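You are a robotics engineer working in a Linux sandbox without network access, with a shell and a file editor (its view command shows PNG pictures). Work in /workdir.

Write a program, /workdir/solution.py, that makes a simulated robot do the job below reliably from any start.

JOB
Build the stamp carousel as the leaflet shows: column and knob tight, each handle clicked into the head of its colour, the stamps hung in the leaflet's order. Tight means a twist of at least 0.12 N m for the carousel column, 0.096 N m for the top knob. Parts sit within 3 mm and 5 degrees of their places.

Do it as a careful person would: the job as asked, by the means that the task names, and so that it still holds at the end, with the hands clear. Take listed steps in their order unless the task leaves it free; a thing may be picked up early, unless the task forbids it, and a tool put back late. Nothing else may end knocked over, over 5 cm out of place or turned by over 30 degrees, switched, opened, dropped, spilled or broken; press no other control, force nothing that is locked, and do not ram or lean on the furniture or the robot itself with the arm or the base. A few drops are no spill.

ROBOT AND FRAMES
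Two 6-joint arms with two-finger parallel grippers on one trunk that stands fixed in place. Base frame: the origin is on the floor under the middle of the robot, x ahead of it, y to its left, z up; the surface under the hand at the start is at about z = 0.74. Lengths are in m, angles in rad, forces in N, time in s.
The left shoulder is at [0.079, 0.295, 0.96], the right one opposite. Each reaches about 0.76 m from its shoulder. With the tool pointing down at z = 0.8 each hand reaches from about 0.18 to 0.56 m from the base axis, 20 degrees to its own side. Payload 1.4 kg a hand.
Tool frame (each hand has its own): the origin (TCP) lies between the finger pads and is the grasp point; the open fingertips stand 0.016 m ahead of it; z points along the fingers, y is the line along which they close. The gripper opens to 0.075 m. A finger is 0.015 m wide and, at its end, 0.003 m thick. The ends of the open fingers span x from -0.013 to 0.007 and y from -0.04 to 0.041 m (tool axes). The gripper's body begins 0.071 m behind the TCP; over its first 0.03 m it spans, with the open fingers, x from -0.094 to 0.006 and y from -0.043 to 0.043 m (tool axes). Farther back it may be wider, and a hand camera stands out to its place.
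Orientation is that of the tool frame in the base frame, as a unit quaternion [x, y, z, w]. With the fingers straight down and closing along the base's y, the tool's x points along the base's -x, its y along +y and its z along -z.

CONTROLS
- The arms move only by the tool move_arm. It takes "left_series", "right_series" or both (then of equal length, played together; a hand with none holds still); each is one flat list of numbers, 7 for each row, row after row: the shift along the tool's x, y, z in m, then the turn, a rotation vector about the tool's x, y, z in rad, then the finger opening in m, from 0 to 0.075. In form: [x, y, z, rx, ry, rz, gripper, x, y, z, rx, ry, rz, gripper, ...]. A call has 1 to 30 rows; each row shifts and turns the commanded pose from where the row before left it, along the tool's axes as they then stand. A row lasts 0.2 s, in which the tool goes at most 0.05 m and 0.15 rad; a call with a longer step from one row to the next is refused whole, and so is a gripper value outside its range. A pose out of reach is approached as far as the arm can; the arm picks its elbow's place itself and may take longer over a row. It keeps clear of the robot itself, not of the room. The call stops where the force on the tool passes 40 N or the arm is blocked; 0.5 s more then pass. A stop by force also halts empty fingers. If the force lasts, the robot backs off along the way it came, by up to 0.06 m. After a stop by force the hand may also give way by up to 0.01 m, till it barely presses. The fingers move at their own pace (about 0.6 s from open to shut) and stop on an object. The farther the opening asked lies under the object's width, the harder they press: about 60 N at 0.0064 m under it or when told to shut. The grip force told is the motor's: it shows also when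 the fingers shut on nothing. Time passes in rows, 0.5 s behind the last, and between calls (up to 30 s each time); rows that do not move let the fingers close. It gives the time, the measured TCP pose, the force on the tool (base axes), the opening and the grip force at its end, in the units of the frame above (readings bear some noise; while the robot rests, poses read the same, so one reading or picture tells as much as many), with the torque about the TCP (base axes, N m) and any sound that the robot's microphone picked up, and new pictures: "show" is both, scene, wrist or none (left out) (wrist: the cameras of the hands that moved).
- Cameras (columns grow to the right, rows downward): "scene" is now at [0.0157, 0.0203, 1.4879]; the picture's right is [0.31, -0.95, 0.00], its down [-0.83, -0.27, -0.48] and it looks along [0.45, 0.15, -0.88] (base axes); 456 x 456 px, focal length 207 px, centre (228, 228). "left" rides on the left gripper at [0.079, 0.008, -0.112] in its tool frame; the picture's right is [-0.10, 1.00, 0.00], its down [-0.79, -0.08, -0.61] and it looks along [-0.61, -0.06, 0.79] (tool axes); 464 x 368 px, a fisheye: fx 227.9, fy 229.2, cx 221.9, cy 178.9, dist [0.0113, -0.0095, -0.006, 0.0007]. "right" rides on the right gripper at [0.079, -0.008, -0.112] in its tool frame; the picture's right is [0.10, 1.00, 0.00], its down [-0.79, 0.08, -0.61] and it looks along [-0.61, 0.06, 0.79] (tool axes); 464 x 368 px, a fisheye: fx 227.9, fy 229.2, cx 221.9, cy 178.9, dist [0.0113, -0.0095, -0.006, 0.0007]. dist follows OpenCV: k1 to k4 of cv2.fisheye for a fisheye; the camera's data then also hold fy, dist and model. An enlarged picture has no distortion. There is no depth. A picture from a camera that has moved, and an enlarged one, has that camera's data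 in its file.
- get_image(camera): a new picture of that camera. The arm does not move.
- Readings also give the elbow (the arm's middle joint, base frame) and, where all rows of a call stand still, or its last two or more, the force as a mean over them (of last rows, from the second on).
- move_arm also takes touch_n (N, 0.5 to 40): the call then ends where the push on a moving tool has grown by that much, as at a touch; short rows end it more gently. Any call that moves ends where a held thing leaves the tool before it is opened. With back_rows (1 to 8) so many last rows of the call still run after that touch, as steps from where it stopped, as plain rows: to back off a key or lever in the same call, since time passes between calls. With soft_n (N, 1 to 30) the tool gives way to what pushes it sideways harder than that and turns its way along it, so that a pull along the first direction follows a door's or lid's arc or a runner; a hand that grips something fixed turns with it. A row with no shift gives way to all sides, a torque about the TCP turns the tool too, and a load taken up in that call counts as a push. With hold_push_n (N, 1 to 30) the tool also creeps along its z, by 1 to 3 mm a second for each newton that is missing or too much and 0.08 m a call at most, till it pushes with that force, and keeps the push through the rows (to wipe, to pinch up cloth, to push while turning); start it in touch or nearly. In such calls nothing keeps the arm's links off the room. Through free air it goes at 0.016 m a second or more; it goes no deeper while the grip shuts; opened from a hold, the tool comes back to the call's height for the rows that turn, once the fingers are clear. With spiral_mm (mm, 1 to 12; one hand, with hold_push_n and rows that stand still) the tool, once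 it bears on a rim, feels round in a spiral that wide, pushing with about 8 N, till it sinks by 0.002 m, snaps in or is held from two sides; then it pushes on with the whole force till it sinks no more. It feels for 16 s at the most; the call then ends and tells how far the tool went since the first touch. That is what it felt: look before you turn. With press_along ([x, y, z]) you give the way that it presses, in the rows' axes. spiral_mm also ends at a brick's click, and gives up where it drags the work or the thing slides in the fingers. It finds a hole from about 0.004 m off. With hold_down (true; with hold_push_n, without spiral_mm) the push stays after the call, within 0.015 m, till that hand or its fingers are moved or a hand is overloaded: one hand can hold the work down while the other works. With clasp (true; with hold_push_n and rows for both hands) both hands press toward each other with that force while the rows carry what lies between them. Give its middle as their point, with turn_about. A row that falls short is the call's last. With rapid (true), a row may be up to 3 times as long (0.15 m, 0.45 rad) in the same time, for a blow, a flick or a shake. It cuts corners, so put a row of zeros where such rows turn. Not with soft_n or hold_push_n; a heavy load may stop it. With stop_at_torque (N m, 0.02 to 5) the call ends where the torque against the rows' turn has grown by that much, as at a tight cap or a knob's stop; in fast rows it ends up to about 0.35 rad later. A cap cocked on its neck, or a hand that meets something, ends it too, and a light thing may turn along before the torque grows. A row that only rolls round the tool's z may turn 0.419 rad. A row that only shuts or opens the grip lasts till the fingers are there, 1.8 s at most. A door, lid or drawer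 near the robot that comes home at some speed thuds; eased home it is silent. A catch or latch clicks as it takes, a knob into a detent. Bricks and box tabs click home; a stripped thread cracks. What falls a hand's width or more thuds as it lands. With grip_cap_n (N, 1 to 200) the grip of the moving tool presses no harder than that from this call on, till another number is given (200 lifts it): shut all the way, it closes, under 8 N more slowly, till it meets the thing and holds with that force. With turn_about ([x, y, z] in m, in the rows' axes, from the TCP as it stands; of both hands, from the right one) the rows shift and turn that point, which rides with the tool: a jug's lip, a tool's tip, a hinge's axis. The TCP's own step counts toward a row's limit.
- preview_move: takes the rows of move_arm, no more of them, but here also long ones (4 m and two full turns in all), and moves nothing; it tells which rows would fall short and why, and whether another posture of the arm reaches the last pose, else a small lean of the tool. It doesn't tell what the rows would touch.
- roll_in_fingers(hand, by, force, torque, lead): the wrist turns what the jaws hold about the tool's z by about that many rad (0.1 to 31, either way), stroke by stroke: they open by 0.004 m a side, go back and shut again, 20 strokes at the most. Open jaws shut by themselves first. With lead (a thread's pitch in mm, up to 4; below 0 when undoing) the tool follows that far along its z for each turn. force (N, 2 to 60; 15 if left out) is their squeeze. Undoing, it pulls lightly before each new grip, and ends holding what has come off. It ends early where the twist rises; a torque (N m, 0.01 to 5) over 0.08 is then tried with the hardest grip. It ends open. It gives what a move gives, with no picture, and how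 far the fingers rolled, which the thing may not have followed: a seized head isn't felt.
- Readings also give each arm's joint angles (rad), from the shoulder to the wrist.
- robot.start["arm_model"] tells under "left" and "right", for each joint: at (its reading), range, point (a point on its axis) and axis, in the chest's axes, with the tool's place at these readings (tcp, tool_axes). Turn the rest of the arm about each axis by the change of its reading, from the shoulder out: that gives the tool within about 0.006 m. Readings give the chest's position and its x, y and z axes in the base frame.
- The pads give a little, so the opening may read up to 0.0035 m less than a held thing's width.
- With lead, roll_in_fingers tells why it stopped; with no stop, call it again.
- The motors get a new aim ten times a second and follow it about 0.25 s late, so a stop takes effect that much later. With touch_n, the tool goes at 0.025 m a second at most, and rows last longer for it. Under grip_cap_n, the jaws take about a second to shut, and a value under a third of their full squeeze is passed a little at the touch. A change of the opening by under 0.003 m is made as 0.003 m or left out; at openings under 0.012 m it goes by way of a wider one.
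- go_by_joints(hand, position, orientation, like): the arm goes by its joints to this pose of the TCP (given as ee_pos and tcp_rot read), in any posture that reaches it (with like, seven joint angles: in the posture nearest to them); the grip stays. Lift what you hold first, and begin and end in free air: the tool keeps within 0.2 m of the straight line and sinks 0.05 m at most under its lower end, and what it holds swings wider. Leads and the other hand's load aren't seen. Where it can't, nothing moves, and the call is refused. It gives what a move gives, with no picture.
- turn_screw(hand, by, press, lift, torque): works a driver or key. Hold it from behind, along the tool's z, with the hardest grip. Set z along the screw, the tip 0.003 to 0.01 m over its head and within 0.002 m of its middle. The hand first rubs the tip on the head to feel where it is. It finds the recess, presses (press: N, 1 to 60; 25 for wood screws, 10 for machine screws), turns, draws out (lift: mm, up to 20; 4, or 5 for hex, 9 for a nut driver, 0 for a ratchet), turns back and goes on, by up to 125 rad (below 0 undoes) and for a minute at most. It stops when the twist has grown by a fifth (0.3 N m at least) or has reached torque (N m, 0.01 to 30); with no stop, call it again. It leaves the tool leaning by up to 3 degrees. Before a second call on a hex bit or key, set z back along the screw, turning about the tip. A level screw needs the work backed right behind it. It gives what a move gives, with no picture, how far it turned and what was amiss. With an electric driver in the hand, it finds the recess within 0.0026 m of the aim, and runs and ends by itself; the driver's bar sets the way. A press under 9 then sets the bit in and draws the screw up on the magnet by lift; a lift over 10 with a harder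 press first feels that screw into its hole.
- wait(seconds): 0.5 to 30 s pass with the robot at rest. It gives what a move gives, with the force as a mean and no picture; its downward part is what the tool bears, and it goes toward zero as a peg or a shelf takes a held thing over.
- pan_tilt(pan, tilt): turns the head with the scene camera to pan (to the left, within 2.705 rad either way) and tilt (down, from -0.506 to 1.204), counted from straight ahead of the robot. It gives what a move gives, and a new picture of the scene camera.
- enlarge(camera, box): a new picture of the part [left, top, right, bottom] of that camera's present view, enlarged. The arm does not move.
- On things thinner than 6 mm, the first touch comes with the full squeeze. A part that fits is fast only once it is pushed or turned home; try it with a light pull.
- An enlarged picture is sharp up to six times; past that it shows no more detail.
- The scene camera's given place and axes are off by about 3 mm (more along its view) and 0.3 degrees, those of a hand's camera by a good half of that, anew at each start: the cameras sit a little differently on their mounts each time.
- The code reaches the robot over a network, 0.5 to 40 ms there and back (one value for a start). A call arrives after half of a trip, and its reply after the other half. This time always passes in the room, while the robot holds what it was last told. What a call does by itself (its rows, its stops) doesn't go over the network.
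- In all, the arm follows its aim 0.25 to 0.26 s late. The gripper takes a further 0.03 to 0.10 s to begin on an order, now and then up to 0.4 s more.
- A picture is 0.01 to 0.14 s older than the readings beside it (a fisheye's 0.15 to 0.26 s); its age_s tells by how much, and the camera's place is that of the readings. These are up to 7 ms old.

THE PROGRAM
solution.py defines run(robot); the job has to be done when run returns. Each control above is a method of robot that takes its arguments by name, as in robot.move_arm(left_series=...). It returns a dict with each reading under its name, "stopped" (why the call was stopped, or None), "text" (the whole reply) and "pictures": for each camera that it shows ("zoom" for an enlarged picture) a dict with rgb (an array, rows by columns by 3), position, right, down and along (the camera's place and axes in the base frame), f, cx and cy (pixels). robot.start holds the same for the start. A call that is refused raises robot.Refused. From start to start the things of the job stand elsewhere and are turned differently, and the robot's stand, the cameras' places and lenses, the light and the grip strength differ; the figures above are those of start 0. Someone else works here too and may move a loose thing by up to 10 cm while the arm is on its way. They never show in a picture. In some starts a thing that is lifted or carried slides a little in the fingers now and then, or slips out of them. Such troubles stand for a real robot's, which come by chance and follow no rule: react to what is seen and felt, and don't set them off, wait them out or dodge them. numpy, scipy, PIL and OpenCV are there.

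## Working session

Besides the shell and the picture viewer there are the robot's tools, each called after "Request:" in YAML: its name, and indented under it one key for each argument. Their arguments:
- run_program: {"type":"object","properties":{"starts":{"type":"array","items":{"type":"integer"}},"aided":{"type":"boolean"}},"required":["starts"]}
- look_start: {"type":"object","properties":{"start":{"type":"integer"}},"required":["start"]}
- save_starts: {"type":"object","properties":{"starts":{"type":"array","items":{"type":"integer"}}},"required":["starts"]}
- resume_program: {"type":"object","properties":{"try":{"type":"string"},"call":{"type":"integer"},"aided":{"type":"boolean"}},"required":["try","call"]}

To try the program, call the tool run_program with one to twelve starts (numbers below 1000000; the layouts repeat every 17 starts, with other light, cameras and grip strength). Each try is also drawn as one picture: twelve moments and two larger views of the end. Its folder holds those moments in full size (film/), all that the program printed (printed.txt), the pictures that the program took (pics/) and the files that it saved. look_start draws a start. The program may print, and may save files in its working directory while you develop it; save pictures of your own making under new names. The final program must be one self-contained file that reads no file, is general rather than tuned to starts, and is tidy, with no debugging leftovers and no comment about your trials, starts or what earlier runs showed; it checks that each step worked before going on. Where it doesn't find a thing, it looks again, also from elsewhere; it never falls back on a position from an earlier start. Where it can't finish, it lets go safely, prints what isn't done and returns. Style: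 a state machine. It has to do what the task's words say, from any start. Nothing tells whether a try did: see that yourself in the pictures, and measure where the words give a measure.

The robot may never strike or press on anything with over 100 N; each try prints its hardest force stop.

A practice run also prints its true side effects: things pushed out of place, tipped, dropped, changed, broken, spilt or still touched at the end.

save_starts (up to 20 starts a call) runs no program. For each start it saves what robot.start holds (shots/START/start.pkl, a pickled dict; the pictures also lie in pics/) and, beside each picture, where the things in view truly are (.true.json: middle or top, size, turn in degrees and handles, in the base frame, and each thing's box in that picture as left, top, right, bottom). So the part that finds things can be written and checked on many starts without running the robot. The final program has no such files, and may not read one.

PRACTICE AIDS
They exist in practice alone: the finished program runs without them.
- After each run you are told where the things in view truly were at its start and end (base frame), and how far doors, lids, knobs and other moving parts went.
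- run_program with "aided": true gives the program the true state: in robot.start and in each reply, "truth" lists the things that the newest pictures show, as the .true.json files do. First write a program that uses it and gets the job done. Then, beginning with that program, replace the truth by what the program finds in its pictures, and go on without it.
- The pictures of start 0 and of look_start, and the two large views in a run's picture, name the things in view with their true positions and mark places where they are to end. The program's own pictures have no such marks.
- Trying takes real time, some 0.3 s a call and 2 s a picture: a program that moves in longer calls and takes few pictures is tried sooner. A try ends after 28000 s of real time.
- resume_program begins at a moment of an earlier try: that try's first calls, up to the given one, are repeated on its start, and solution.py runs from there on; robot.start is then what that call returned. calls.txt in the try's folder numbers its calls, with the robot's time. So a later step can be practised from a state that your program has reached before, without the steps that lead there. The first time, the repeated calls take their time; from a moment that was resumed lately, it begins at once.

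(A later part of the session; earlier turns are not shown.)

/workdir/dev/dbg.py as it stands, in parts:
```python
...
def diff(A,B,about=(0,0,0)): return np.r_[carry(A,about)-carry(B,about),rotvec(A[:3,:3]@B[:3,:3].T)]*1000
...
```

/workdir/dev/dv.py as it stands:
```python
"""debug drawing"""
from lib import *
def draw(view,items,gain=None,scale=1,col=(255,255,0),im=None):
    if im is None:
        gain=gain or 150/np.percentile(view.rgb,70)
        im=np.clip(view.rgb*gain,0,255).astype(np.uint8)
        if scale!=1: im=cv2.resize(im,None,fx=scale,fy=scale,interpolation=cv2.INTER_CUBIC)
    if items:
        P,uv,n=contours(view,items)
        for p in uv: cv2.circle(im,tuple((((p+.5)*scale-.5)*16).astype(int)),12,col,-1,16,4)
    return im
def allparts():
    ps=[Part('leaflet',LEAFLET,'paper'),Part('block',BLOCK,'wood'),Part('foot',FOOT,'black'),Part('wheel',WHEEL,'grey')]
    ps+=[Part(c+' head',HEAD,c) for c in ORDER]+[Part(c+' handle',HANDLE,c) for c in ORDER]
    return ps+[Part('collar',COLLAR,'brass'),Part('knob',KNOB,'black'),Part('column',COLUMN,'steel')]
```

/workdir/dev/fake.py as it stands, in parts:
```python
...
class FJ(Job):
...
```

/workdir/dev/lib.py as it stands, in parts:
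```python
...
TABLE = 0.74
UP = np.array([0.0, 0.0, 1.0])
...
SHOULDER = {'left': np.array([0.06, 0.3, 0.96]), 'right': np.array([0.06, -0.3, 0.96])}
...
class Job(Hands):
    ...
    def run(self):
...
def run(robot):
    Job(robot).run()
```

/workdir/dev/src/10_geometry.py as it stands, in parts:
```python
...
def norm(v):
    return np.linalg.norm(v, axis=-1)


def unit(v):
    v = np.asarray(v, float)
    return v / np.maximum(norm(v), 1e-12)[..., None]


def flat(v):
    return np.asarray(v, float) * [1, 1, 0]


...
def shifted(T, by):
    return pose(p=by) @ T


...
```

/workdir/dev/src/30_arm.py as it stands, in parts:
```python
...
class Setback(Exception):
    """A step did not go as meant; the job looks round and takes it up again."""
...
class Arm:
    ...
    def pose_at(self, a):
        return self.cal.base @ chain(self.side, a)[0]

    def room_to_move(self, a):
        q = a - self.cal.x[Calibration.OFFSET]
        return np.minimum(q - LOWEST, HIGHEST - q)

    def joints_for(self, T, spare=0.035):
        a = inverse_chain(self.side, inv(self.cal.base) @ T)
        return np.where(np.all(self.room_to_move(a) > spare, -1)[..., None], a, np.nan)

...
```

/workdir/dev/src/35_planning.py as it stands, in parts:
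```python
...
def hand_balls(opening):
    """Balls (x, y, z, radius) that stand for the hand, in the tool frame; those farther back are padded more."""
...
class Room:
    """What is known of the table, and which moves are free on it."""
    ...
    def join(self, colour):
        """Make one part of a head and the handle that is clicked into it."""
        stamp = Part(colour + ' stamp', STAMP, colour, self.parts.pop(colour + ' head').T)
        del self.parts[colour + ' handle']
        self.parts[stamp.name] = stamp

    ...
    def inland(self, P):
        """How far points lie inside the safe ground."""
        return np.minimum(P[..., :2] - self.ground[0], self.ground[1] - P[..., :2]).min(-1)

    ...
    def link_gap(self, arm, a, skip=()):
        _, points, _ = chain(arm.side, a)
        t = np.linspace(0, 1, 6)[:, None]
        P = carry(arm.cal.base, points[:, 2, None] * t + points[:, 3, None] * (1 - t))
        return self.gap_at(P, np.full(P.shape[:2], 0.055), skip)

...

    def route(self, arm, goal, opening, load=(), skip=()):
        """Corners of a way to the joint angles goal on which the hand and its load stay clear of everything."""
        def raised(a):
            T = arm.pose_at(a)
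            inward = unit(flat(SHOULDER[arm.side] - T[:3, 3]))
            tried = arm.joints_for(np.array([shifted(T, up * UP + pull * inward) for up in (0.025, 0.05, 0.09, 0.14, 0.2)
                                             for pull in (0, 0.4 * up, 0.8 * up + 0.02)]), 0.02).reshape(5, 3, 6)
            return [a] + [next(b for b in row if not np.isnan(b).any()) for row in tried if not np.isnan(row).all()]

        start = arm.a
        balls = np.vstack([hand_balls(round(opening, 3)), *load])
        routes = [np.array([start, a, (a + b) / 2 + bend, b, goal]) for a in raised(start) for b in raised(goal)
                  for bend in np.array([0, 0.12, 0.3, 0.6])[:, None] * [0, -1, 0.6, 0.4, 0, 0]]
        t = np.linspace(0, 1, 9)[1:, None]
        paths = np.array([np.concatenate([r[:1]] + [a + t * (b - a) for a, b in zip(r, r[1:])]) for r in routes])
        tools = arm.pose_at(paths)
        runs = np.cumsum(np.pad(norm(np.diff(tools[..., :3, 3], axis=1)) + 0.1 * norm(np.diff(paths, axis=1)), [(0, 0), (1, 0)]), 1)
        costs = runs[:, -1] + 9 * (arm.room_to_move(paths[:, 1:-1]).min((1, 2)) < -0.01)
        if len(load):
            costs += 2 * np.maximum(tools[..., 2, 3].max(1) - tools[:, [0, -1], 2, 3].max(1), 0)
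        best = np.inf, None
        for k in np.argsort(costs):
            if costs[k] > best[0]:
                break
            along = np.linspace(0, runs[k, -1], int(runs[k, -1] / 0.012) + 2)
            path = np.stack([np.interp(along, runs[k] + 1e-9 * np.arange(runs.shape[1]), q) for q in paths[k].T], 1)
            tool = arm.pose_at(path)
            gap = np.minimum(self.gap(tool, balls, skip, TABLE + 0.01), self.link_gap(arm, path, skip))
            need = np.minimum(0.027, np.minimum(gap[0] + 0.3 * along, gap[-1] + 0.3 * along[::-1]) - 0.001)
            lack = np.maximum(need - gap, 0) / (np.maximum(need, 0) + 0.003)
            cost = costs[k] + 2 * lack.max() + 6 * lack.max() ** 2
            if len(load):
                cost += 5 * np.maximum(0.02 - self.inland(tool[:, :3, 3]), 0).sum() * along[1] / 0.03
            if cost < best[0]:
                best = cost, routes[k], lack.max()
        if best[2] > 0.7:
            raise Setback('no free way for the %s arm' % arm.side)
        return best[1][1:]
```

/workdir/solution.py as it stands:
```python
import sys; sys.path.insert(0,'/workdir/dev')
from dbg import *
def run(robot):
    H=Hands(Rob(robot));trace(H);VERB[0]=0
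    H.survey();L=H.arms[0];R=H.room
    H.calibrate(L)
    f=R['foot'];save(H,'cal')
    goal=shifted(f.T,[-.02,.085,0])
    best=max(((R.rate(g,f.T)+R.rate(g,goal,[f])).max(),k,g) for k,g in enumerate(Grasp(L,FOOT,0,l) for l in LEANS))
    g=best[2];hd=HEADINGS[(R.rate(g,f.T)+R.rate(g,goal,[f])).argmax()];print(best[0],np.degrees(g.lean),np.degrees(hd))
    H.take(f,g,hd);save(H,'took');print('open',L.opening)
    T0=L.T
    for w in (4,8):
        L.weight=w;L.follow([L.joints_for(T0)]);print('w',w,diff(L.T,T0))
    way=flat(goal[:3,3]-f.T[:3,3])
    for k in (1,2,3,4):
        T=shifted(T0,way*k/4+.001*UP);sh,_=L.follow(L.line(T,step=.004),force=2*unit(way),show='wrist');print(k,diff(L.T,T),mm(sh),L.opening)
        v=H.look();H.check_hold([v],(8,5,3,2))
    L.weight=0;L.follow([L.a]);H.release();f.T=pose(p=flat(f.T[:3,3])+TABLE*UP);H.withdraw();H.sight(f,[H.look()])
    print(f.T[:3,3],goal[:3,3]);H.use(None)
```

```bash
cd /workdir/dev; cat src/50_job.py; cat fake.py dbg.py build.py
```

```text
# ---------------------------------------------------------------- the job

State = Enum('State', 'LOOK CALIBRATE CHOOSE CLEAR_SITE SLIDE_FOOT MOUNT TIGHTEN JOIN PRESS HANG RECOVER END')

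# For the parts of the stand, in the leaflet's order: what each goes onto, the heights on that at which it is clear,
# meets it and is home, and the leans with which it may be held.
MOUNTS = {'column': ('foot', 0.042, 0.0343, 0.022, [0]), 'wheel': ('column', 0.149, 0.13, 0.095, range(-30, 41, 10)),
          'collar': ('column', 0.149, 0.13, 0.119, range(-20, 41, 10)), 'knob': ('column', 0.15, 0.142, 0.13, [0])}

# For the threaded parts: pitch, turns, and the squeeze at which the fingers slip a good way over the torque asked for.
THREADS = {'column': (0.00125, 4, 50), 'knob': (0.001, 6, 16)}
PROOF_TORQUE = 0.18

# The heights on a head at which a handle is clear of it, meets it and is home.
PEG_CLEAR, PEG_MEETS, PEG_HOME = 0.031, 0.0237, 0.0137
JOIN_LEANS, HANG_LEANS = np.radians([50, 52.5, 55, 57.5, 60]), np.radians(range(-40, 51, 10))


class Job(Hands):
    """The state machine. Each state does one step, checks it and gives the next state; a setback leads to RECOVER."""

    MOST_STEPS, MOST_SETBACKS = 140, 7

    def __init__(self, robot):
        super().__init__(robot)
        self.left, self.part, self.colour = self.arms[0], None, None
        self.site, self.tight, self.first_slot = None, set(), None
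        self.moves, self.setbacks = Counter(), Counter()

    def run(self):
        state = State.LOOK
        for _ in range(4 * self.MOST_STEPS):
            try:
                state = getattr(self, 'on_' + state.name.lower())()
            except (Setback, self.robot.Refused) as trouble:
                print('Setback:', trouble)
                self.setbacks[self.undone()[0] if self.undone() else None] += 1
                state = State.RECOVER if max(self.setbacks.values()) < self.MOST_SETBACKS + 4 else State.END
            if state is State.END:
                break
        self.let_go()
        print('Not done: ' + ', '.join(self.undone()) if self.undone() else 'The stamp carousel is built.')

    def undone(self):
        """The names of the parts that are not in their places yet, in the leaflet's order."""
        names = [*MOUNTS, *(colour + ' stamp' for colour in ORDER)]
        return [name for name in names if name not in self.room.parts or not self.room[name].built
                or name in THREADS and name not in self.tight]

    def let_go(self):
        """Leave the hands empty and clear of the work, as far as that can be."""
        with suppress(Setback, self.robot.Refused):
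            if self.held:
                T = self.arm.T @ self.hold
                room = self.room.gap(shifted(T, -np.arange(0, 0.3, 0.003)[:, None] * UP), skin_balls(self.held.shape), [self.held])
                self.arm.follow(self.arm.line(shifted(self.arm.T, -0.003 * np.argmax(room < 0.001) * UP), partly=True))
                self.release()
            self.use(None)

    # choosing places

    def site_costs(self, P):
        """How much trouble it is to build at each point."""
        room, foot = self.room, self.room['foot'].place
        out = flat(P - SHOULDER['left'])
        cost = 4 * norm(flat(P - foot)) + 8 * np.maximum(0.26 - P[:, 1], 0) + 40 * np.maximum(np.abs(norm(out) - 0.335) - 0.035, 0)
        for part in room.loose():
            if part.shape is not WHEEL:
                way = np.min([norm(flat(P + t * (foot - P) - end)) for t in np.linspace(0, 1, 9) for end in carry(part.T, part.shape.ends)], 0)
                near = np.minimum(norm(flat(P - part.place)), norm(flat(P + 0.06 * unit(out) - part.place)))
                cost += np.maximum(way < 0.08, (part.shape is not COLUMN) * np.clip((0.16 - near) / 0.04, 0, 1))
        heavy = [room['wheel'].item, room['block'].item]
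        on_way = np.min([room.space(flat(P + t * (foot - P)), heavy, [0.002]) for t in np.linspace(0, 1, 9)], 0)
        lacks = [min(0.066, room.space(flat(foot), heavy, [0.002]) - 0.001) - on_way,
                 0.13 - room.space(P, [room['leaflet'].item, *room.fences]),
                 min(0.06, room.inland(foot)) - room.inland(P), norm(out) - 0.41]
        return cost + sum((lack > 0) * (5 + 300 * lack) for lack in lacks)

    def ghost(self):
        return CAROUSEL, pose(p=self.site + TABLE * UP)

    def allowed(self, P, clear=0.14):
        """Whether parts may be put at these points: off the foot's way, and neither under nor behind the carousel."""
        if self.site is None:
            return np.ones(len(P), bool)
        return ((beside(P, self.room['foot'].place, self.site) > 0.1) & (norm(P - self.site) > clear)
                & ((beside(P, self.site, 1.25 * self.site) > 0.1) | (clear < 0.14)))

    def in_the_way(self):
        """The loose parts that lie on the foot's way, or that could hardly be taken once the carousel stands."""
        room, found = self.room, []
        sliding = norm(flat(room['foot'].place - self.site)) > 0.012
        for part in room.loose():
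            distance = norm(flat(part.place - self.site))
            if part.shape is WHEEL or distance > 0.3 and not sliding:
                continue
            if sliding and beside(carry(part.T, part.shape.skin), room['foot'].place, self.site).min() < 0.067:
                found.append(part)
            elif part.shape is not COLUMN and distance < 0.25 and self.moves[part] < 2:
                with room.fenced(self.ghost()):
                    grasps = room.grasps(self.arms, part, part.T, LEANS[::2])
                if distance < 0.11 or not grasps or grasps[0][0] < -1.6:
                    found.append(part)
        return found

    def plan_shift(self, part, picks, places, least=-np.inf):
        """The best pair of a rated grasp and a rated place for a part, after its merit."""
        best = least, None, None
        for value, T in places if picks else ():
            if value + (picks[0][0] - 0.4) / 2 > best[0]:
                merit, grasp = self.room.match(picks, part, T, 2 * (best[0] - value))
                if grasp:
                    best = value + merit / 2, grasp, T
        return best

    def shift(self, part, grasp, T):
        self.moves[part] += 1
        self.pick(part, grasp)
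        self.put(T)

    def improve(self, part, worth, least):
        """Move a part to, or toward, a place where its worth is more than least; tells whether it did."""
        room, tilt = self.room, part.shape.tilts[0]
        picks = room.grasps(self.arms, part, part.T)
        places = room.places(part, tilt, worth, lambda P: self.allowed(P, 0.1 if part.shape is COLUMN else 0.14))
        best = self.plan_shift(part, picks, places, least)
        if best[0] < -4.5 and places and places[0][0] > best[0] + 2:
            puts = best_first([entry for _, T in places[:3] for entry in room.grasps(self.arms, part, T)])
            for tilt in {0.0, part.shape.tilts[-1]} & set(part.shape.tilts):
                usable = [entry for entry in puts if entry[1].suits(part.shape.resting(tilt, 0))][:10]
                stops = room.places(part, tilt, lambda: room.match(usable, part, part.T)[0] / 2 + places[0][0] - 1, self.allowed)
                best = max(best, self.plan_shift(part, picks, stops, best[0]), key=lambda entry: entry[0])
        if best[1]:
            self.shift(part, *best[1:])
        return bool(best[1])

    def ready(self, part, puts):
        """The best of these rated grasps with which to take a part; None if it was moved to a better place instead."""
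        if not puts:
            raise Setback('no way to put the %s in its place' % part.name)
        merit, grasp = self.room.match(puts, part, part.T)
        least = merit + 0.3 + self.moves[part] / 2
        if least < puts[0][0] - 1.0 and self.improve(part, lambda: self.room.match(puts[:8], part, part.T)[0], least):
            return None
        if grasp is None:
            raise Setback('no way to take the %s' % part.name)
        return grasp

    def hangs(self, colour):
        """The slot for a stamp, and the rated grasps with which it can be hung there."""
        wheel, stamp = self.room['wheel'], self.room.parts.get(colour + ' stamp') or Part(colour, STAMP, colour)
        if self.first_slot is None:
            out = flat(wheel.place - SHOULDER['left']) @ wheel.T[:3, :3]
            self.first_slot = round(np.arctan2(out[1], out[0]) * 3 / np.pi)
        slot = self.first_slot + ORDER.index(colour)
        return slot, self.room.grasps(self.arms, stamp, hanging(wheel, slot), HANG_LEANS, way_off(wheel, slot))

    def joins(self, head, handle):
        return self.room.grasps(self.arms, handle, head.T @ pose(p=PEG_HOME * UP), JOIN_LEANS)

    # the states

    def on_look(self):
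        self.survey()
        if self.room.ground is None:
            if sum(part.T is None for part in self.room.parts.values()) > 4:
                raise Setback('too little of the kit is to be seen')
            self.room.stake_out()
        if not all(arm.cal.sightings for arm in self.arms):
            return State.CALIBRATE
        if self.room.missing():
            self.scout()
        return State.CHOOSE

    def on_calibrate(self):
        for arm in self.arms[::-1]:
            if not arm.cal.sightings:
                self.calibrate(arm)
            if not arm.cal.sightings:
                raise Setback('the %s hand cannot tell where it is' % arm.side)
        return State.LOOK if self.room.missing() else State.CHOOSE

    def on_choose(self):
        room, undone = self.room, self.undone()
        if not undone or self.setbacks[undone[0]] >= self.MOST_SETBACKS:
            return State.END
        name, self.colour = undone[0], undone[0].split()[0]
        needed = [part for part in room.missing() if part.name.startswith(self.colour) or part.shape in (FOOT, WHEEL, BLOCK, LEAFLET)]
        if needed:
            raise Setback('the %s is nowhere to be seen' % needed[0].name)
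        if name == 'column' and not room[name].built:
            if self.site is None:
                P = np.vstack([flat(room['foot'].place), room.grid()])
                self.site = P[np.argmin(self.site_costs(P) + 0.3 * (np.arange(len(P)) > 0))]
            if self.in_the_way():
                return State.CLEAR_SITE
            if norm(flat(room['foot'].place - self.site)) > 0.012:
                return State.SLIDE_FOOT
        if name in room.parts:
            self.part = room[name]
            return State.HANG if name not in MOUNTS else State.TIGHTEN if self.part.built else State.MOUNT
        head, handle = room[self.colour + ' head'], room[self.colour + ' handle']
        return State.PRESS if apart(HANDLE, handle.T, head.T @ pose(p=PEG_HOME * UP)) < 0.009 else State.JOIN

    def on_clear_site(self):
        room, best = self.room, (-np.inf, None)
        for part in sorted(self.in_the_way(), key=lambda part: (part.shape is COLUMN, self.moves[part])):
            picks = room.grasps(self.arms, part, part.T)
            leans = JOIN_LEANS[::2] if part.shape is HANDLE else [0.0]
            later = [(0.0, Grasp(arm, part.shape, 0, lean)) for arm in self.arms[:1 + (part.shape in (HEAD, HANDLE))] for lean in leans]
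            plain = [(-1.0, Grasp(arm, part.shape, 0, lean + (part.shape is HANDLE) * np.pi / 2)) for arm in self.arms for lean in (0, 0.5, -0.5)]
            with room.fenced(self.ghost()):
                places = room.places(part, part.shape.tilts[0], lambda: room.match(later + plain, part, part.T)[0], self.allowed)
            best = max(best, (*self.plan_shift(part, picks, places), part), key=lambda entry: entry[0])
            if best[0] > -2.5:
                break
        if best[1]:
            self.shift(best[3], *best[1:3])
        elif not self.improve(part, lambda: room.match(later, part, part.T)[0], -np.inf):
            raise Setback('no way to clear a place for the carousel')
        return State.LOOK

    def on_slide_foot(self):
        room, foot = self.room, self.room['foot']
        stops = [shifted(foot.T, t * flat(self.site - foot.place)) for t in (0, 0.5, 1)]
        grasps = [Grasp(self.left, FOOT, 0, lean) for lean in np.radians(range(-20, 56, 5))]
        merits = np.array([np.min([room.rate(grasp, foot, T) for T in stops], 0) for grasp in grasps])
        if merits.max() == -np.inf:
            raise Setback('no way to slide the foot')
        k, heading = np.unravel_index(merits.argmax(), merits.shape)
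        self.drag(foot, grasps[k], heading, self.site)
        return State.LOOK

    def on_mount(self):
        room, part = self.room, self.part
        base, clear, mouth, seat, leans = MOUNTS[part.name]
        base = room[base]
        grasp = self.ready(part, room.grasps([self.left], part, base.T @ pose(p=seat * UP), np.radians(leans), (clear - seat) * UP))
        if grasp is None:
            return State.LOOK
        self.pick(part, grasp)
        self.enter(base, clear, mouth)
        part.built = True
        if part.name in THREADS:
            self.lower(base, mouth - 0.008, 3.0)
            return State.TIGHTEN
        home = any(self.lower(base, seat - 0.001, force) < 0.0035 for force in (1, 3, 5, 8))
        self.release(seated(self.arm.T @ self.hold, base, seat))
        if self.sight(part, [self.look()]) < 0.5 and not home:
            raise Setback('the %s is not home' % part.name)
        return State.LOOK

    def on_tighten(self):
        part, (base, _, _, seat, _) = self.part, MOUNTS[self.part.name]
        base = self.room[base]
        if self.held is not part:
            self.take(part, Grasp(self.left, part.shape, 0, 0.0))
        self.screw(base, *THREADS[part.name], PROOF_TORQUE)
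        self.tight.add(part.name)
        self.release(seated(self.arm.T @ self.hold, base, seat))
        return State.LOOK

    def on_join(self):
        room = self.room
        head, handle = room[self.colour + ' head'], room[self.colour + ' handle']
        hangs, stamp = self.hangs(self.colour)[1][:6], Part('', STAMP, self.colour)
        picks = {(grasp.arm, grasp.grip, grasp.lean): merit for merit, grasp in room.grasps(self.arms, handle, handle.T, JOIN_LEANS)}

        def worth():
            joins = [merit + max(picks.get((grasp.arm, grasp.grip, grasp.lean), -2.2), -2.2) for merit, grasp in self.joins(head, handle)]
            return max(joins, default=-np.inf) + max(room.match(hangs, stamp, head.T)[0] - hangs[0][0], -2.6)

        if not hangs:
            raise Setback('no way to hang the %s stamp' % self.colour)
        least = worth() + 0.5 + self.moves[head] / 2 if slant(head.T) < 0.2 and head.T[2, 3] < TABLE + 0.003 else -np.inf
        if least < -3.5 and self.improve(head, worth, least):
            return State.LOOK
        grasp = self.ready(handle, self.joins(head, handle))
        if grasp is None:
            return State.LOOK
        self.pick(handle, grasp)
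        self.arm.clicked = False
        self.enter(head, PEG_CLEAR, PEG_MEETS)
        clicked = self.press(head, PEG_HOME, (2, 7, 11, 14, 17))
        self.release(head.T @ pose(p=(PEG_HOME if clicked else PEG_HOME + 0.002) * UP))
        if clicked:
            room.join(self.colour)
        return State.LOOK

    def on_press(self):
        room = self.room
        head, handle = room[self.colour + ' head'], room[self.colour + ' handle']
        grasps = room.grasps(self.arms, handle, handle.T, np.radians(range(-30, 41, 10)))
        if not grasps:
            raise Setback('no way to press the %s home' % handle.name)
        self.take(handle, grasps[0][1])
        self.arm.clicked = False
        home = self.press(head, PEG_HOME, (6, 12, 17, 22, 27, 32))
        self.release(head.T @ pose(p=PEG_HOME * UP))
        if not home and self.setbacks[self.colour + ' stamp'] < 2:
            raise Setback('the %s did not click' % handle.name)
        room.join(self.colour)
        return State.LOOK

    def on_hang(self):
        stamp, wheel = self.part, self.room['wheel']
        slot, puts = self.hangs(self.colour)
        grasp = self.ready(stamp, puts)
        if grasp is None:
            return State.LOOK
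        self.pick(stamp, grasp)
        self.hang(wheel, slot)
        stamp.built = True
        return State.LOOK

    def on_recover(self):
        if self.arm:
            self.get_clear(self.allowed)
        if not self.room['column'].built:
            self.site = None
        return State.LOOK


def seated(T, base, height):
    """The pose, upright on the axis of a part and at a height on it, that is turned as T is."""
    return pose(rot(UP * np.arctan2(T[1, 0], T[0, 0])), carry(base.T, height * UP))


def run(robot):
    Job(robot).run()
"""offline kinematic run of the job: perfect execution, no pictures"""
from lib import *
import lib,pickle,sys,time
from dv import *
np.set_printoptions(precision=2,suppress=True,linewidth=200)
class Ref(Exception): pass
class FR:
    Refused=Ref
    def __init__(s,st): s.start=st
    def go_by_joints(s,**k): raise Ref()
class FA(Arm):
    def follow(self,path,grip=None,force=(0,0,0),dwell=2,**o):
        path=np.array(path);assert not np.isnan(path).any()
        self._a=path[-1];self.grip=self.grip if grip is None else grip;self.opening=self.grip or self.opening
        if force[2]<-10: self.clicked=True
        return np.zeros(6),np.zeros(6)
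    a=property(lambda s:s._a)
    def set_grip(self,o,**k): self.grip=o;self.opening=o or self.job.grasp.width-.0015
    def settle(self,*a,**k): return True
class FJ(Job):
    def __init__(s,k):
        st=pickle.load(open('/workdir/shots/%d/start.pkl'%k,'rb'));lib.Arm=FA;super().__init__(FR(st));s.k=k;s.log=[];s.worst=0
        C=pickle.load(open('/workdir/tmp/cal_%d.pkl'%k,'rb'))
        for A in s.arms:
            A._a=PARKED[A.side];A.job=s;x=Calibration.USUAL.copy();o=C[A.side][1];x[:6]=o[:6];x[12:18]=o[12:18];A.cal.use(x);A.cal.sightings=[1]
        for n,T in pickle.load(open('/workdir/tmp/map_%d.pkl'%k,'rb')): s.room[n].T=T
    def survey(s):
        s.use(None)
        if DRAW: frames.append(picture(s))
    def look(s,*a): s.others()
    def enlarged(s,*a): pass
    def sight(s,*a): return 1
    def check_hold(s,*a): return 1
    def screw(s,base,*a):
        s.twist(base,1.85);s.twist(base,-1.85)
    def take(s,part,g,h=None):
        m=s.room.rate(g,part,part.T).max();s.log.append('%s[%s%d %d %.1f'%(short(part.name),g.arm.side[0].upper(),g.grip,round(np.degrees(g.lean)),m));s.worst=min(s.worst,m);super().take(part,g,h)
    def spun(s,goal,way=RISE):
        m=s.room.rate(s.grasp,s.held,goal,way).max();s.worst=min(s.worst,m)
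        s.log[-1]+=' %.1f]%s'%(m,{'put':'>%.0f,%.0f'%tuple(goal[:2,3]*100),'enter':'IN','hang':'HANG'}[sys._getframe(1).f_code.co_name]);return super().spun(goal,way)
    def drag(s,part,g,h,site):
        d=norm(flat(site-part.place));super().drag(part,g,h,site);s.log[-1]+=']drag%.0f'%(d*100)
def short(n):
    w=n.split();return n if len(w)==1 else w[0][0]+{'head':'H','handle':'h','stamp':'S'}[w[1]]
COLS=dict(red=(220,0,0),orange=(255,130,0),yellow=(220,200,0),green=(0,160,0),blue=(0,80,255),purple=(150,0,200),brass=(150,120,0),wood=(200,170,120),black=(0,0,0),grey=(120,120,120),steel=(0,170,170),paper=(220,220,220))
def picture(J):
    im=np.full((330,480,3),255,np.uint8);f=lambda P:np.stack([(0.6-P[...,1])*500,(0.8-P[...,0])*500],-1).astype(np.int32)
    for p in sorted([p for p in J.room.parts.values() if p.T is not None],key=lambda p:p.T[2,3]):
        for b in p.shape.blocks(): cv2.fillConvexPoly(im,cv2.convexHull(f(carry(p.T,b))),COLS[p.colour])
    if J.room.ground is not None: cv2.rectangle(im,*map(tuple,f(J.room.ground)),(0,0,0))
    if J.site is not None: cv2.circle(im,tuple(f(J.site)),40,(255,0,0))
    cv2.putText(im,'%d: %s'%(J.k,J.log[-1] if J.log else ''),(5,20),0,.6,(0,0,0),2);return im
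DRAW=1;frames=[]
if __name__=='__main__':
    for k in map(int,sys.argv[1:]):
        t=time.time();J=FJ(k);J.MOST_SETBACKS=2;frames.clear();J.run()
        print('##',k,'%.0fs'%(time.time()-t),'site',J.site,'n',len(J.log),'worst %.1f'%J.worst,'\n  ',' '.join(J.log),flush=True)
        pickle.dump(frames,open('/workdir/tmp/fr_%d.pkl'%k,'wb'))
"""experiment harness: call counting, checkpoints, overlays"""
from lib import *
import lib,pickle,time,os,io
from dv import draw
np.set_printoptions(precision=1,suppress=True,linewidth=190)
SH={n:getattr(lib,n) for n in dir(lib) if n.isupper() and isinstance(getattr(lib,n),(Round,Slab))}
class Rob:
    def __init__(s,r,n=0): s.r,s.n,s.start,s.Refused=r,n,r.start,r.Refused;s.truth=r.start.get('truth');s.clock=r.start['clock']
    def __getattr__(s,k):
        def f(**kw):
            s.n+=1;rep=getattr(s.r,k)(**kw);s.clock=rep.get('clock',s.clock);s.last=rep
            if rep.get('truth'): s.truth=rep['truth']
            for key in rep:
                if 'sound' in key or 'heard' in key: print('  [%d] %s: %s'%(s.n,key,rep[key]))
            return rep
        return f
class Pk(pickle.Pickler):
    def persistent_id(s,o):
        if isinstance(o,Rob): return 'robot'
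        if isinstance(o,(Round,Slab)):
            for n,v in SH.items():
                if v is o: return n
def save(H,name):
    with open('ck_%s.pkl'%name,'wb') as f: Pk(f).dump((H.robot.n,H))
    print('== checkpoint %s at call %d'%(name,H.robot.n))
def load(robot,path):
    R=Rob(robot)
    class U(pickle.Unpickler):
        def persistent_load(s,k): return R if k=='robot' else SH[k]
    R.n,H=U(open('/workdir/runs/'+path,'rb')).load()
    return H
CNT=[0]
def snap(H,view,tag,items=None):
    CNT[0]+=1;im=draw(view,H.others() if items is None else items,scale=1.5)
    cv2.putText(im,'%d %s'%(H.robot.n,tag),(5,22),0,.7,(0,255,0),2);cv2.imwrite('v%02d.png'%CNT[0],im[...,::-1])
def scene(H,P,half=.08):
    z=H.enlarged(H.scene,'scene',np.array(P)+half*np.array([(1,1,0),(1,-1,0),(-1,1,0),(-1,-1,0)]));return z
def mm(v): return np.asarray(v)*1000
def diff(A,B,about=(0,0,0)): return np.r_[carry(A,about)-carry(B,about),rotvec(A[:3,:3]@B[:3,:3].T)]*1000
def best_grasp(H,part,leans,goals=(),grips=None,arms=None,rise=.01):
    best=(-np.inf,)
    for A in arms or H.arms:
        for k in grips or range(len(GRIPS[part.shape])):
            for l in leans:
                g=Grasp(A,part.shape,k,l);m=H.room.rate(g,part.T).max()
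                if m>best[0]:
                    m+=sum(H.room.rate(g,T,[part],rise).max() for T in goals)
                    if m>best[0]: best=(m,g)
    print('grasp',part.name,'%.2f'%best[0],best[1].arm.side,best[1].grip,round(np.degrees(best[1].lean)));return best[1]

def trace(H):
    """print the results of sight / check_hold / look"""
    C=type(H);s0,c0,l0=C.sight,C.check_hold,lib.locate
    def sight(self,part,views,*a,**k):
        T=part.T;r=s0(self,part,views,*a,**k);print('  [%d] sight %s %.2f'%(self.robot.n,part.name,r),diff(part.T,T,part.shape.bulb)[[0,1,2,5]])
        if SNAP[0]: snap(self,views[-1],'sight %s %.2f'%(part.name,r))
        return r
    def check_hold(self,views,*a,**k):
        h=self.hold;r=c0(self,views,*a,**k);print('  [%d] hold %.2f'%(self.robot.n,r),diff(self.hold,h,self.grasp.height*UP))
        if SNAP[0]: snap(self,views[-1],'hold %.2f'%r)
        return r
    def loc(view,*a):
        T=view.T;r=l0(view,*a)
        if VERB[0] or r[0]<.6: print('  [%d] locate %.2f'%(H.robot.n,r[0]),diff(view.T,T,(0,0,.15)))
        return r
    C.sight,C.check_hold,lib.locate=sight,check_hold,loc
SNAP=[1];VERB=[1]
def tru(H,name):
    for t in H.robot.truth or ():
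        if name in t['name']: print('  truth',{k:v for k,v in t.items() if k in('name','centre','yaw','tilt')})
def tail(r):
    t=r['text'];t=t[t.find('head pan'):].split('\n')[1:];any(t) and print('   >>',' | '.join(t)[:300], '| stopped:',r['stopped'])

def trace2(H):
    C=type(H);l0=C.lower
    def lower(self,base,height,*a,**k):
        r=l0(self,base,height,*a,**k);P=inv(base.T)@self.arm.T@self.hold
        print('  [%d] lower %.1f ->'%(self.robot.n,height*1e3),mm((self.arm.T@self.hold)[:3,3]-base.T[:3,3]),mm((self.arm.T@self.hold)[:2,2]));return r
    C.lower=lower
def band(L,tag):
    a=L.a;out=[]
    for s in (1,-1,1,-1):
        l=L.lead.copy();sh,run=L.follow(np.linspace(L.a,a+s*np.array([1,-1,-1,1,1,1])*.012,5)[1:]);out.append(sh+np.where(run>0,l[0],l[1]))
    print(tag,'mid',mm(np.mean(out,0)),'half',mm(np.abs(out[0]+out[2]-out[1]-out[3])/4),'per N',mm(jacobian(L.side,a)[2]/STIFFNESS))

LOG=[]
def logfric():
    f0=Arm.follow
    def follow(self,path,grip=None,force=(0,0,0),dwell=2,**o):
        l=self.lead.copy();a0=self.a;short,run=f0(self,path,grip,force,dwell,**o)
        P=np.array([a0,*path]);LOG.append(dict(side=self.side,a=self.a,q=self.q,lead=l,short=short,run=run,force=np.array(force),w=self.weight,path=P,who=sys._getframe(1).f_code.co_name+'/'+sys._getframe(2).f_code.co_name))
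        pickle.dump(LOG,open('fric.pkl','wb'));return short,run
    Arm.follow=follow
import sys
import glob,sys
s=''.join(open(f).read().rstrip('\n')+'\n\n\n' for f in sorted(glob.glob('/workdir/dev/src/*.py'))).rstrip('\n')+'\n'
open('/workdir/dev/lib.py','w').write(s)
if len(sys.argv)>1: open('/workdir/solution.py','w').write(s)
```

```bash
cd /workdir/dev; python3 build.py; (time python3 fake.py 0 1) 2>&1 | tail -30; cat dv.py | head -50
```

```text
Setback: no free way for the left arm
Setback: no free way for the left arm
Not done: yellow stamp, green stamp, blue stamp, purple stamp
## 0 32s site [0.35 0.32 0.  ] n 16 worst -0.8 
   foot[L0 0 -0.7]drag9 column[L1 -55 -0.6 -0.6]>41,20 column[L0 0 -0.3 -0.1]IN wheel[L0 0 -0.4 -0.1]IN collar[L0 0 -0.5 -0.1]IN knob[R0 40 -0.3 -0.1]>38,11 knob[L0 0 -0.1 -0.2]IN rh[L1 60 -0.8 -0.6]IN rS[L0 10 -0.1 -0.2]HANG oh[R0 -85 -0.1 -0.2]>35,5 oh[R0 60 -0.3 -0.3]IN oS[L0 0 -0.1 -0.1]HANG yh[L0 105 -0.2 -0.2]>35,5 yh[R0 60 -0.3 -0.4]IN yS[L0 0 -0.1 -0.2]HANG -0.1]>38,11 yS[L0 0 -0.1 -0.2]HANG -0.1]>38,11
Setback: no free way for the left arm
The stamp carousel is built.
## 1 90s site [0.38 0.24 0.  ] n 27 worst -2.4 
   yh[L0 -70 -0.3 -0.3]>55,20 collar[L0 0 -0.6 -0.7]>35,-7 knob[L0 10 -0.1 -0.0]>34,8 column[L1 -55 -0.8 -0.7]>35,-1 foot[L0 30 -1.9]drag31 column[L0 0 -0.4 -0.1]IN wheel[L0 10 -0.5 -0.1]IN collar[L0 0 -0.7 -0.2]IN knob[L0 0 -0.1 -0.3]IN rh[R0 95 -0.2 -0.4]>41,2 rh[L0 58 -0.3 -0.3]IN rS[L0 30 -0.2 -0.3]HANG oh[L0 125 -0.3 -0.3]>34,-18 oh[R0 50 -0.3 -0.3]IN oS[L0 10 -0.2 -0.2]HANG yh[L0 53 -0.4 -0.2]IN yS[L0 40 -0.3 -0.4]HANG gh[R3 105 -2.4 -0.6]>37,-6 gh[L0 50 -0.4 -0.2]IN gS[L0 20 -0.2 -0.3]HANG -0.1]>45,8 gS[L0 10 -0.1 -0.2]HANG bh[R3 95 -0.9 -0.5]>37,-6 bh[L0 50 -0.4 -0.2]IN bS[L0 20 -0.4 -0.2]HANG pH[R0 5 -0.1 -0.2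]>44,-5 ph[L1 60 -0.9 -0.5]IN pS[L0 20 -0.2 -0.2]HANG

real	2m2.414s
user	1m58.482s
sys	0m0.171s
"""debug drawing"""
from lib import *
def draw(view,items,gain=None,scale=1,col=(255,255,0),im=None):
    if im is None:
        gain=gain or 150/np.percentile(view.rgb,70)
        im=np.clip(view.rgb*gain,0,255).astype(np.uint8)
        if scale!=1: im=cv2.resize(im,None,fx=scale,fy=scale,interpolation=cv2.INTER_CUBIC)
    if items:
        P,uv,n=contours(view,items)
        for p in uv: cv2.circle(im,tuple((((p+.5)*scale-.5)*16).astype(int)),12,col,-1,16,4)
    return im
def allparts():
    ps=[Part('leaflet',LEAFLET,'paper'),Part('block',BLOCK,'wood'),Part('foot',FOOT,'black'),Part('wheel',WHEEL,'grey')]
    ps+=[Part(c+' head',HEAD,c) for c in ORDER]+[Part(c+' handle',HANDLE,c) for c in ORDER]
    return ps+[Part('collar',COLLAR,'brass'),Part('knob',KNOB,'black'),Part('column',COLUMN,'steel')]
```

```bash
cd /workdir/dev; python3 - <<'E'
import re
s=open('src/35_planning.py').read()
i=s.index("    def route(self, arm, goal")
new='''    def route(self, arm, goal, opening, load=(), skip=()):
        """Corners of a way to the joint angles goal on which the hand and its load stay clear of everything."""
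        def raised(a):
            T = arm.pose_at(a)
            inward = unit(flat(SHOULDER[arm.side] - T[:3, 3]))
            tried = arm.joints_for(np.array([shifted(T, up * UP + pull * inward) for up in (0.025, 0.05, 0.09, 0.14, 0.2)
                                             for pull in (0, 0.4 * up, 0.8 * up + 0.02)]), 0.02).reshape(5, 3, 6)
            return [a] + [next(b for b in row if not np.isnan(b).any()) for row in tried if not np.isnan(row).all()]

        def improve(best, routes):
            t = np.linspace(0, 1, 9)[1:, None]
            paths = np.array([np.concatenate([r[:1]] + [a + t * (b - a) for a, b in zip(r, r[1:])]) for r in routes])
            tools = arm.pose_at(paths)
            steps = norm(np.diff(tools[..., :3, 3], axis=1)) + 0.1 * norm(np.diff(paths, axis=1)) + 1e-9
            runs = np.cumsum(np.pad(steps, [(0, 0), (1, 0)]), 1)
            costs = runs[:, -1] + 99 * (arm.room_to_move(paths[:, 1:-1]).min((1, 2)) < -0.01)
            if len(load):
                costs += 2 * np.maximum(tools[..., 2, 3].max(1) - tools[:, [0, -1], 2, 3].max(1), 0)
            for k in np.argsort(costs):
                if costs[k] > best[0]:
                    break
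                along = np.linspace(0, runs[k, -1], int(runs[k, -1] / 0.012) + 2)
                path = np.stack([np.interp(along, runs[k], q) for q in paths[k].T], 1)
                tool = arm.pose_at(path)
                gap = np.minimum(self.gap(tool, balls, skip, TABLE + 0.01), self.link_gap(arm, path, skip))
                need = np.minimum(0.027, np.minimum(gap[0] + 0.3 * along, gap[-1] + 0.3 * along[::-1]) - 0.001)
                lack = np.max(np.maximum(need - gap, 0) / (np.maximum(need, 0) + 0.003))
                cost = costs[k] + 2 * lack + 6 * lack ** 2
                if len(load):
                    cost += 5 * np.maximum(0.02 - self.inland(tool[:, :3, 3]), 0).sum() * along[1] / 0.03
                best = min(best, (cost, lack, routes[k]), key=lambda entry: entry[0])
            return best

        start, random = arm.a, np.random.default_rng(0)
        balls = np.vstack([hand_balls(round(opening, 3)), *load])
        best = improve((np.inf,), [np.array([start, a, (a + b) / 2 + bend, b, goal]) for a in raised(start) for b in raised(goal)
                                   for bend in np.array([0, 0.12, 0.3, 0.6])[:, None] * [0, -1, 0.6, 0.4, 0, 0]])
        for spread in (0.1, 0.3, 0.04) * 5:
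            if best[1] > 0.15:
                bends = random.normal(0, spread, (30, 5, 6)) * (random.random((30, 5, 1)) < 0.5) * [0.7, 0.7, 1, 1, 1, 2]
                best = improve(best, best[2] + bends * np.array([0, 1, 1, 1, 0])[:, None])
        if best[1] > 0.6:
            raise Setback('no free way for the %s arm' % arm.side)
        return best[2][1:]
'''
s=s[:i]+new
open('src/35_planning.py','w').write(s)
E
python3 build.py
cat > t6.py <<'E'
from fake import *
import fake
r0=Room.route
def route(self,arm,goal,opening,load=(),skip=()):
    t=time.time()
    try: r=r0(self,arm,goal,opening,load,skip)
    except Setback:
        print('FAIL',arm.side,arm.a,goal);raise
    c=np.array([arm.a,*r]);P=np.concatenate([np.linspace(a,b,20) for a,b in zip(c,c[1:])]);T=arm.pose_at(P)
    balls=np.vstack([hand_balls(round(opening,3)),*load]);g=self.gap(T,balls,skip,TABLE+.01)
    if time.time()-t>1: print('  route %.1fs'%(time.time()-t),arm.side,len(load),'gaps',(g[::6]*1000).round().astype(int),'z',(T[::19,2,3]*100).round(),'tilt',np.degrees(np.arccos(-T[::19,2,2])).round())
    return r
Room.route=route
for k in map(int,sys.argv[1:]):
    t=time.time();J=FJ(k);J.MOST_SETBACKS=2;frames.clear();J.run()
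    print('##',k,'%.0fs'%(time.time()-t),'site',J.site,'n',len(J.log),'worst %.1f'%J.worst,'\n  ',' '.join(J.log),flush=True)
E
(python3 t6.py 0 > /tmp/a.txt 2>&1 &  python3 t6.py 1 > /tmp/b.txt 2>&1; wait); cat /tmp/a.txt /tmp/b.txt
```

```text
  route 1.3s left 1 gaps [10 26 30 30 30 30 30 30 30 30 30 30 30 17] z [83. 88. 94. 92. 90.] tilt [10. 10. 13. 21. 12.]
  route 1.7s left 1 gaps [10 30 30 30 30 30 30 30 30 30 30 30 30 15] z [ 83.  96. 113.  99.  91.] tilt [ 0.  2. 45. 14.  2.]
  route 4.0s left 1 gaps [10 18 27 30 30 30 30 30 30 30 23 30 26 16] z [ 83.  86. 103.  93.  90.] tilt [ 0.  9. 61. 12.  2.]
The stamp carousel is built.
## 0 65s site [0.35 0.32 0.  ] n 24 worst -0.8 
   foot[L0 0 -0.7]drag9 column[L1 -55 -0.6 -0.6]>41,20 column[L0 0 -0.3 -0.1]IN wheel[L0 0 -0.4 -0.1]IN collar[L0 0 -0.5 -0.1]IN knob[R0 40 -0.3 -0.1]>38,11 knob[L0 0 -0.1 -0.2]IN rh[L1 60 -0.8 -0.6]IN rS[L0 10 -0.1 -0.2]HANG oh[R0 -85 -0.1 -0.2]>35,5 oh[R0 60 -0.3 -0.3]IN oS[L0 0 -0.1 -0.1]HANG yh[L0 105 -0.2 -0.2]>35,5 yh[R0 60 -0.3 -0.4]IN yS[L0 0 -0.1 -0.2]HANG gH[R0 45 -0.3 -0.3]>43,10 gh[L1 60 -0.8 -0.5]IN gS[L0 10 -0.1 -0.3]HANG bH[R0 45 -0.6 -0.3]>38,15 bh[L0 110 -0.3 -0.2]>34,0 bh[R0 60 -0.3 -0.3]IN bS[L0 0 -0.1 -0.1]HANG ph[L0 50 -0.3 -0.2]IN pS[L0 30 -0.2 -0.3]HANG
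  route 2.0s left 1 gaps [10 18 27 30 30 30 30 30 30 30 30 30 30 15] z [83. 86. 99. 97. 90.] tilt [10. 14. 10. 23. 12.]
  route 6.7s left 1 gaps [10 22 30 30 30 30 30 30 30 30 30 30 23 15] z [ 83.  87. 100.  93.  89.] tilt [40. 45. 19. 13. 36.]
  route 6.4s left 1 gaps [10 30 30 30 30 30 30 30 30 23 30 30 20 15] z [ 83. 100. 102.  94.  90.] tilt [20. 26. 28. 18. 19.]
  route 1.1s left 1 gaps [10 10 10 10 27 30 30 30 30 30 30 30 22 15] z [83. 83. 90. 88. 89.] tilt [20. 20. 18. 15. 19.]
The stamp carousel is built.
## 1 94s site [0.38 0.24 0.  ] n 26 worst -2.4 
   yh[L0 -70 -0.3 -0.3]>55,20 collar[L0 0 -0.6 -0.7]>35,-7 knob[L0 10 -0.1 -0.0]>34,8 column[L1 -55 -0.8 -0.7]>35,-1 foot[L0 30 -1.9]drag31 column[L0 0 -0.4 -0.1]IN wheel[L0 10 -0.5 -0.1]IN collar[L0 0 -0.7 -0.2]IN knob[L0 0 -0.1 -0.3]IN rh[R0 95 -0.2 -0.4]>41,2 rh[L0 58 -0.3 -0.3]IN rS[L0 30 -0.2 -0.3]HANG oh[L0 125 -0.3 -0.3]>34,-18 oh[R0 50 -0.3 -0.3]IN oS[L0 10 -0.2 -0.2]HANG yh[L0 53 -0.4 -0.2]IN yS[L0 40 -0.3 -0.4]HANG gh[R3 105 -2.4 -0.6]>37,-6 gh[L0 50 -0.4 -0.2]IN gS[L0 20 -0.2 -0.3]HANG bh[R3 95 -0.9 -0.5]>37,-6 bh[L0 50 -0.4 -0.2]IN bS[L0 20 -0.4 -0.2]HANG pH[R0 5 -0.1 -0.2]>44,-5 ph[L1 60 -0.9 -0.5]IN pS[L0 20 -0.2 -0.2]HANG
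```

```bash
cd /workdir/dev; python3 - <<'E'
s=open('src/35_planning.py').read()
s=s.replace('''        def improve(best, routes):
''','''        def halfway(a, b):
            A, M, B = arm.pose_at(np.array([a, (a + b) / 2, b]))
            aside = unit(np.cross(B[:3, 3] - A[:3, 3], UP))
            tried = [*arm.joints_for(np.array([shifted(M, by * aside) for by in (-0.16, -0.08, 0.08, 0.16)]), 0.02),
                     *((a + b) / 2 + np.outer([0, 0.12, 0.3, 0.6], [0, -1, 0.6, 0.4, 0, 0]))]
            return [m for m in tried if not np.isnan(m).any()]

        def improve(best, routes):
''')
s=s.replace('''[np.array([start, a, (a + b) / 2 + bend, b, goal]) for a in raised(start) for b in raised(goal)
                                   for bend in np.array([0, 0.12, 0.3, 0.6])[:, None] * [0, -1, 0.6, 0.4, 0, 0]])''','''[np.array([start, a, m, b, goal]) for a in raised(start) for b in raised(goal) for m in halfway(a, b)])''')
open('src/35_planning.py','w').write(s)
E
python3 build.py
(python3 t6.py 0 2 4 6 8 10 12 14 16 > /tmp/a.txt 2>&1 &  python3 t6.py 1 3 5 7 9 11 13 15 > /tmp/b.txt 2>&1; wait); cat /tmp/a.txt /tmp/b.txt
```

```text
Still running in the background as job /tmp/bash_jobs.1000/761267ee82c9 (pid 5697).
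```

```bash
cd /workdir/runs; ls | head -80; for d in 011*; do echo $d $(ls -l --time-style=full-iso $d/pics | sed -n 2p | awk '{print $7}') $(ls -lt --time-style=full-iso $d/pics | sed -n 2p | awk '{print $7}'); done; cat /workdir/solution.py; head -5 044*/calls.txt; ls 044*
```

```text
002_start0
003_start1
004_start1
005_start1
006_start1
007_start1
008_start1
009_start1
010_start1
011_start0
011_start2
011_start3
011_start4
011_start5
011_start6
011_start7
011_start8
012_start10
012_start11
012_start12
012_start13
012_start14
012_start15
012_start16
012_start9
013_start15
014_start15
015_start1
016_start1
017_start1
018_start0
019_start0
020_start0
021_start0
022_start0
023_start0
024_start0
025_start0
026_start0
027_start0
028_start0
029_start0
030_start0
031_start0
032_start0
033_start0
034_start0
035_start0
036_start0
037_start0
038_start0
039_start0
040_start0
041_start0
042_start0
043_start1
043_start2
043_start3
044_start15
011_start0 00:00:00.000000000 00:00:00.000000000
011_start2 00:00:00.000000000 00:00:00.000000000
011_start3 00:00:00.000000000 00:00:00.000000000
011_start4 00:00:00.000000000 00:00:00.000000000
011_start5 00:00:00.000000000 00:00:00.000000000
011_start6 00:00:00.000000000 00:00:00.000000000
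011_start7 00:00:00.000000000 00:00:00.000000000
011_start8 00:00:00.000000000 00:00:00.000000000
import sys; sys.path.insert(0,'/workdir/dev')
from dbg import *
def run(robot):
    H=Hands(Rob(robot));trace(H);VERB[0]=0
    H.survey();L=H.arms[0];R=H.room
    H.calibrate(L)
    f=R['foot'];save(H,'cal')
    goal=shifted(f.T,[-.02,.085,0])
    best=max(((R.rate(g,f.T)+R.rate(g,goal,[f])).max(),k,g) for k,g in enumerate(Grasp(L,FOOT,0,l) for l in LEANS))
    g=best[2];hd=HEADINGS[(R.rate(g,f.T)+R.rate(g,goal,[f])).argmax()];print(best[0],np.degrees(g.lean),np.degrees(hd))
    H.take(f,g,hd);save(H,'took');print('open',L.opening)
    T0=L.T
    for w in (4,8):
        L.weight=w;L.follow([L.joints_for(T0)]);print('w',w,diff(L.T,T0))
    way=flat(goal[:3,3]-f.T[:3,3])
    for k in (1,2,3,4):
        T=shifted(T0,way*k/4+.001*UP);sh,_=L.follow(L.line(T,step=.004),force=2*unit(way),show='wrist');print(k,diff(L.T,T),mm(sh),L.opening)
        v=H.look();H.check_hold([v],(8,5,3,2))
    L.weight=0;L.follow([L.a]);H.release();f.T=pose(p=flat(f.T[:3,3])+TABLE*UP);H.withdraw();H.sight(f,[H.look()])
    print(f.T[:3,3],goal[:3,3]);H.use(None)
1 0.8 s go_by_joints
2 1.5 s go_by_joints
3 4.5 s move_arm
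4 8.2 s move_arm
5 9.3 s pan_tilt
calls.txt
ck_cal.pkl
ck_took.pkl
film
film.png
pics
printed.txt
solution.py
v01.png
v02.png
v03.png
v04.png
v05.png
v06.png
```

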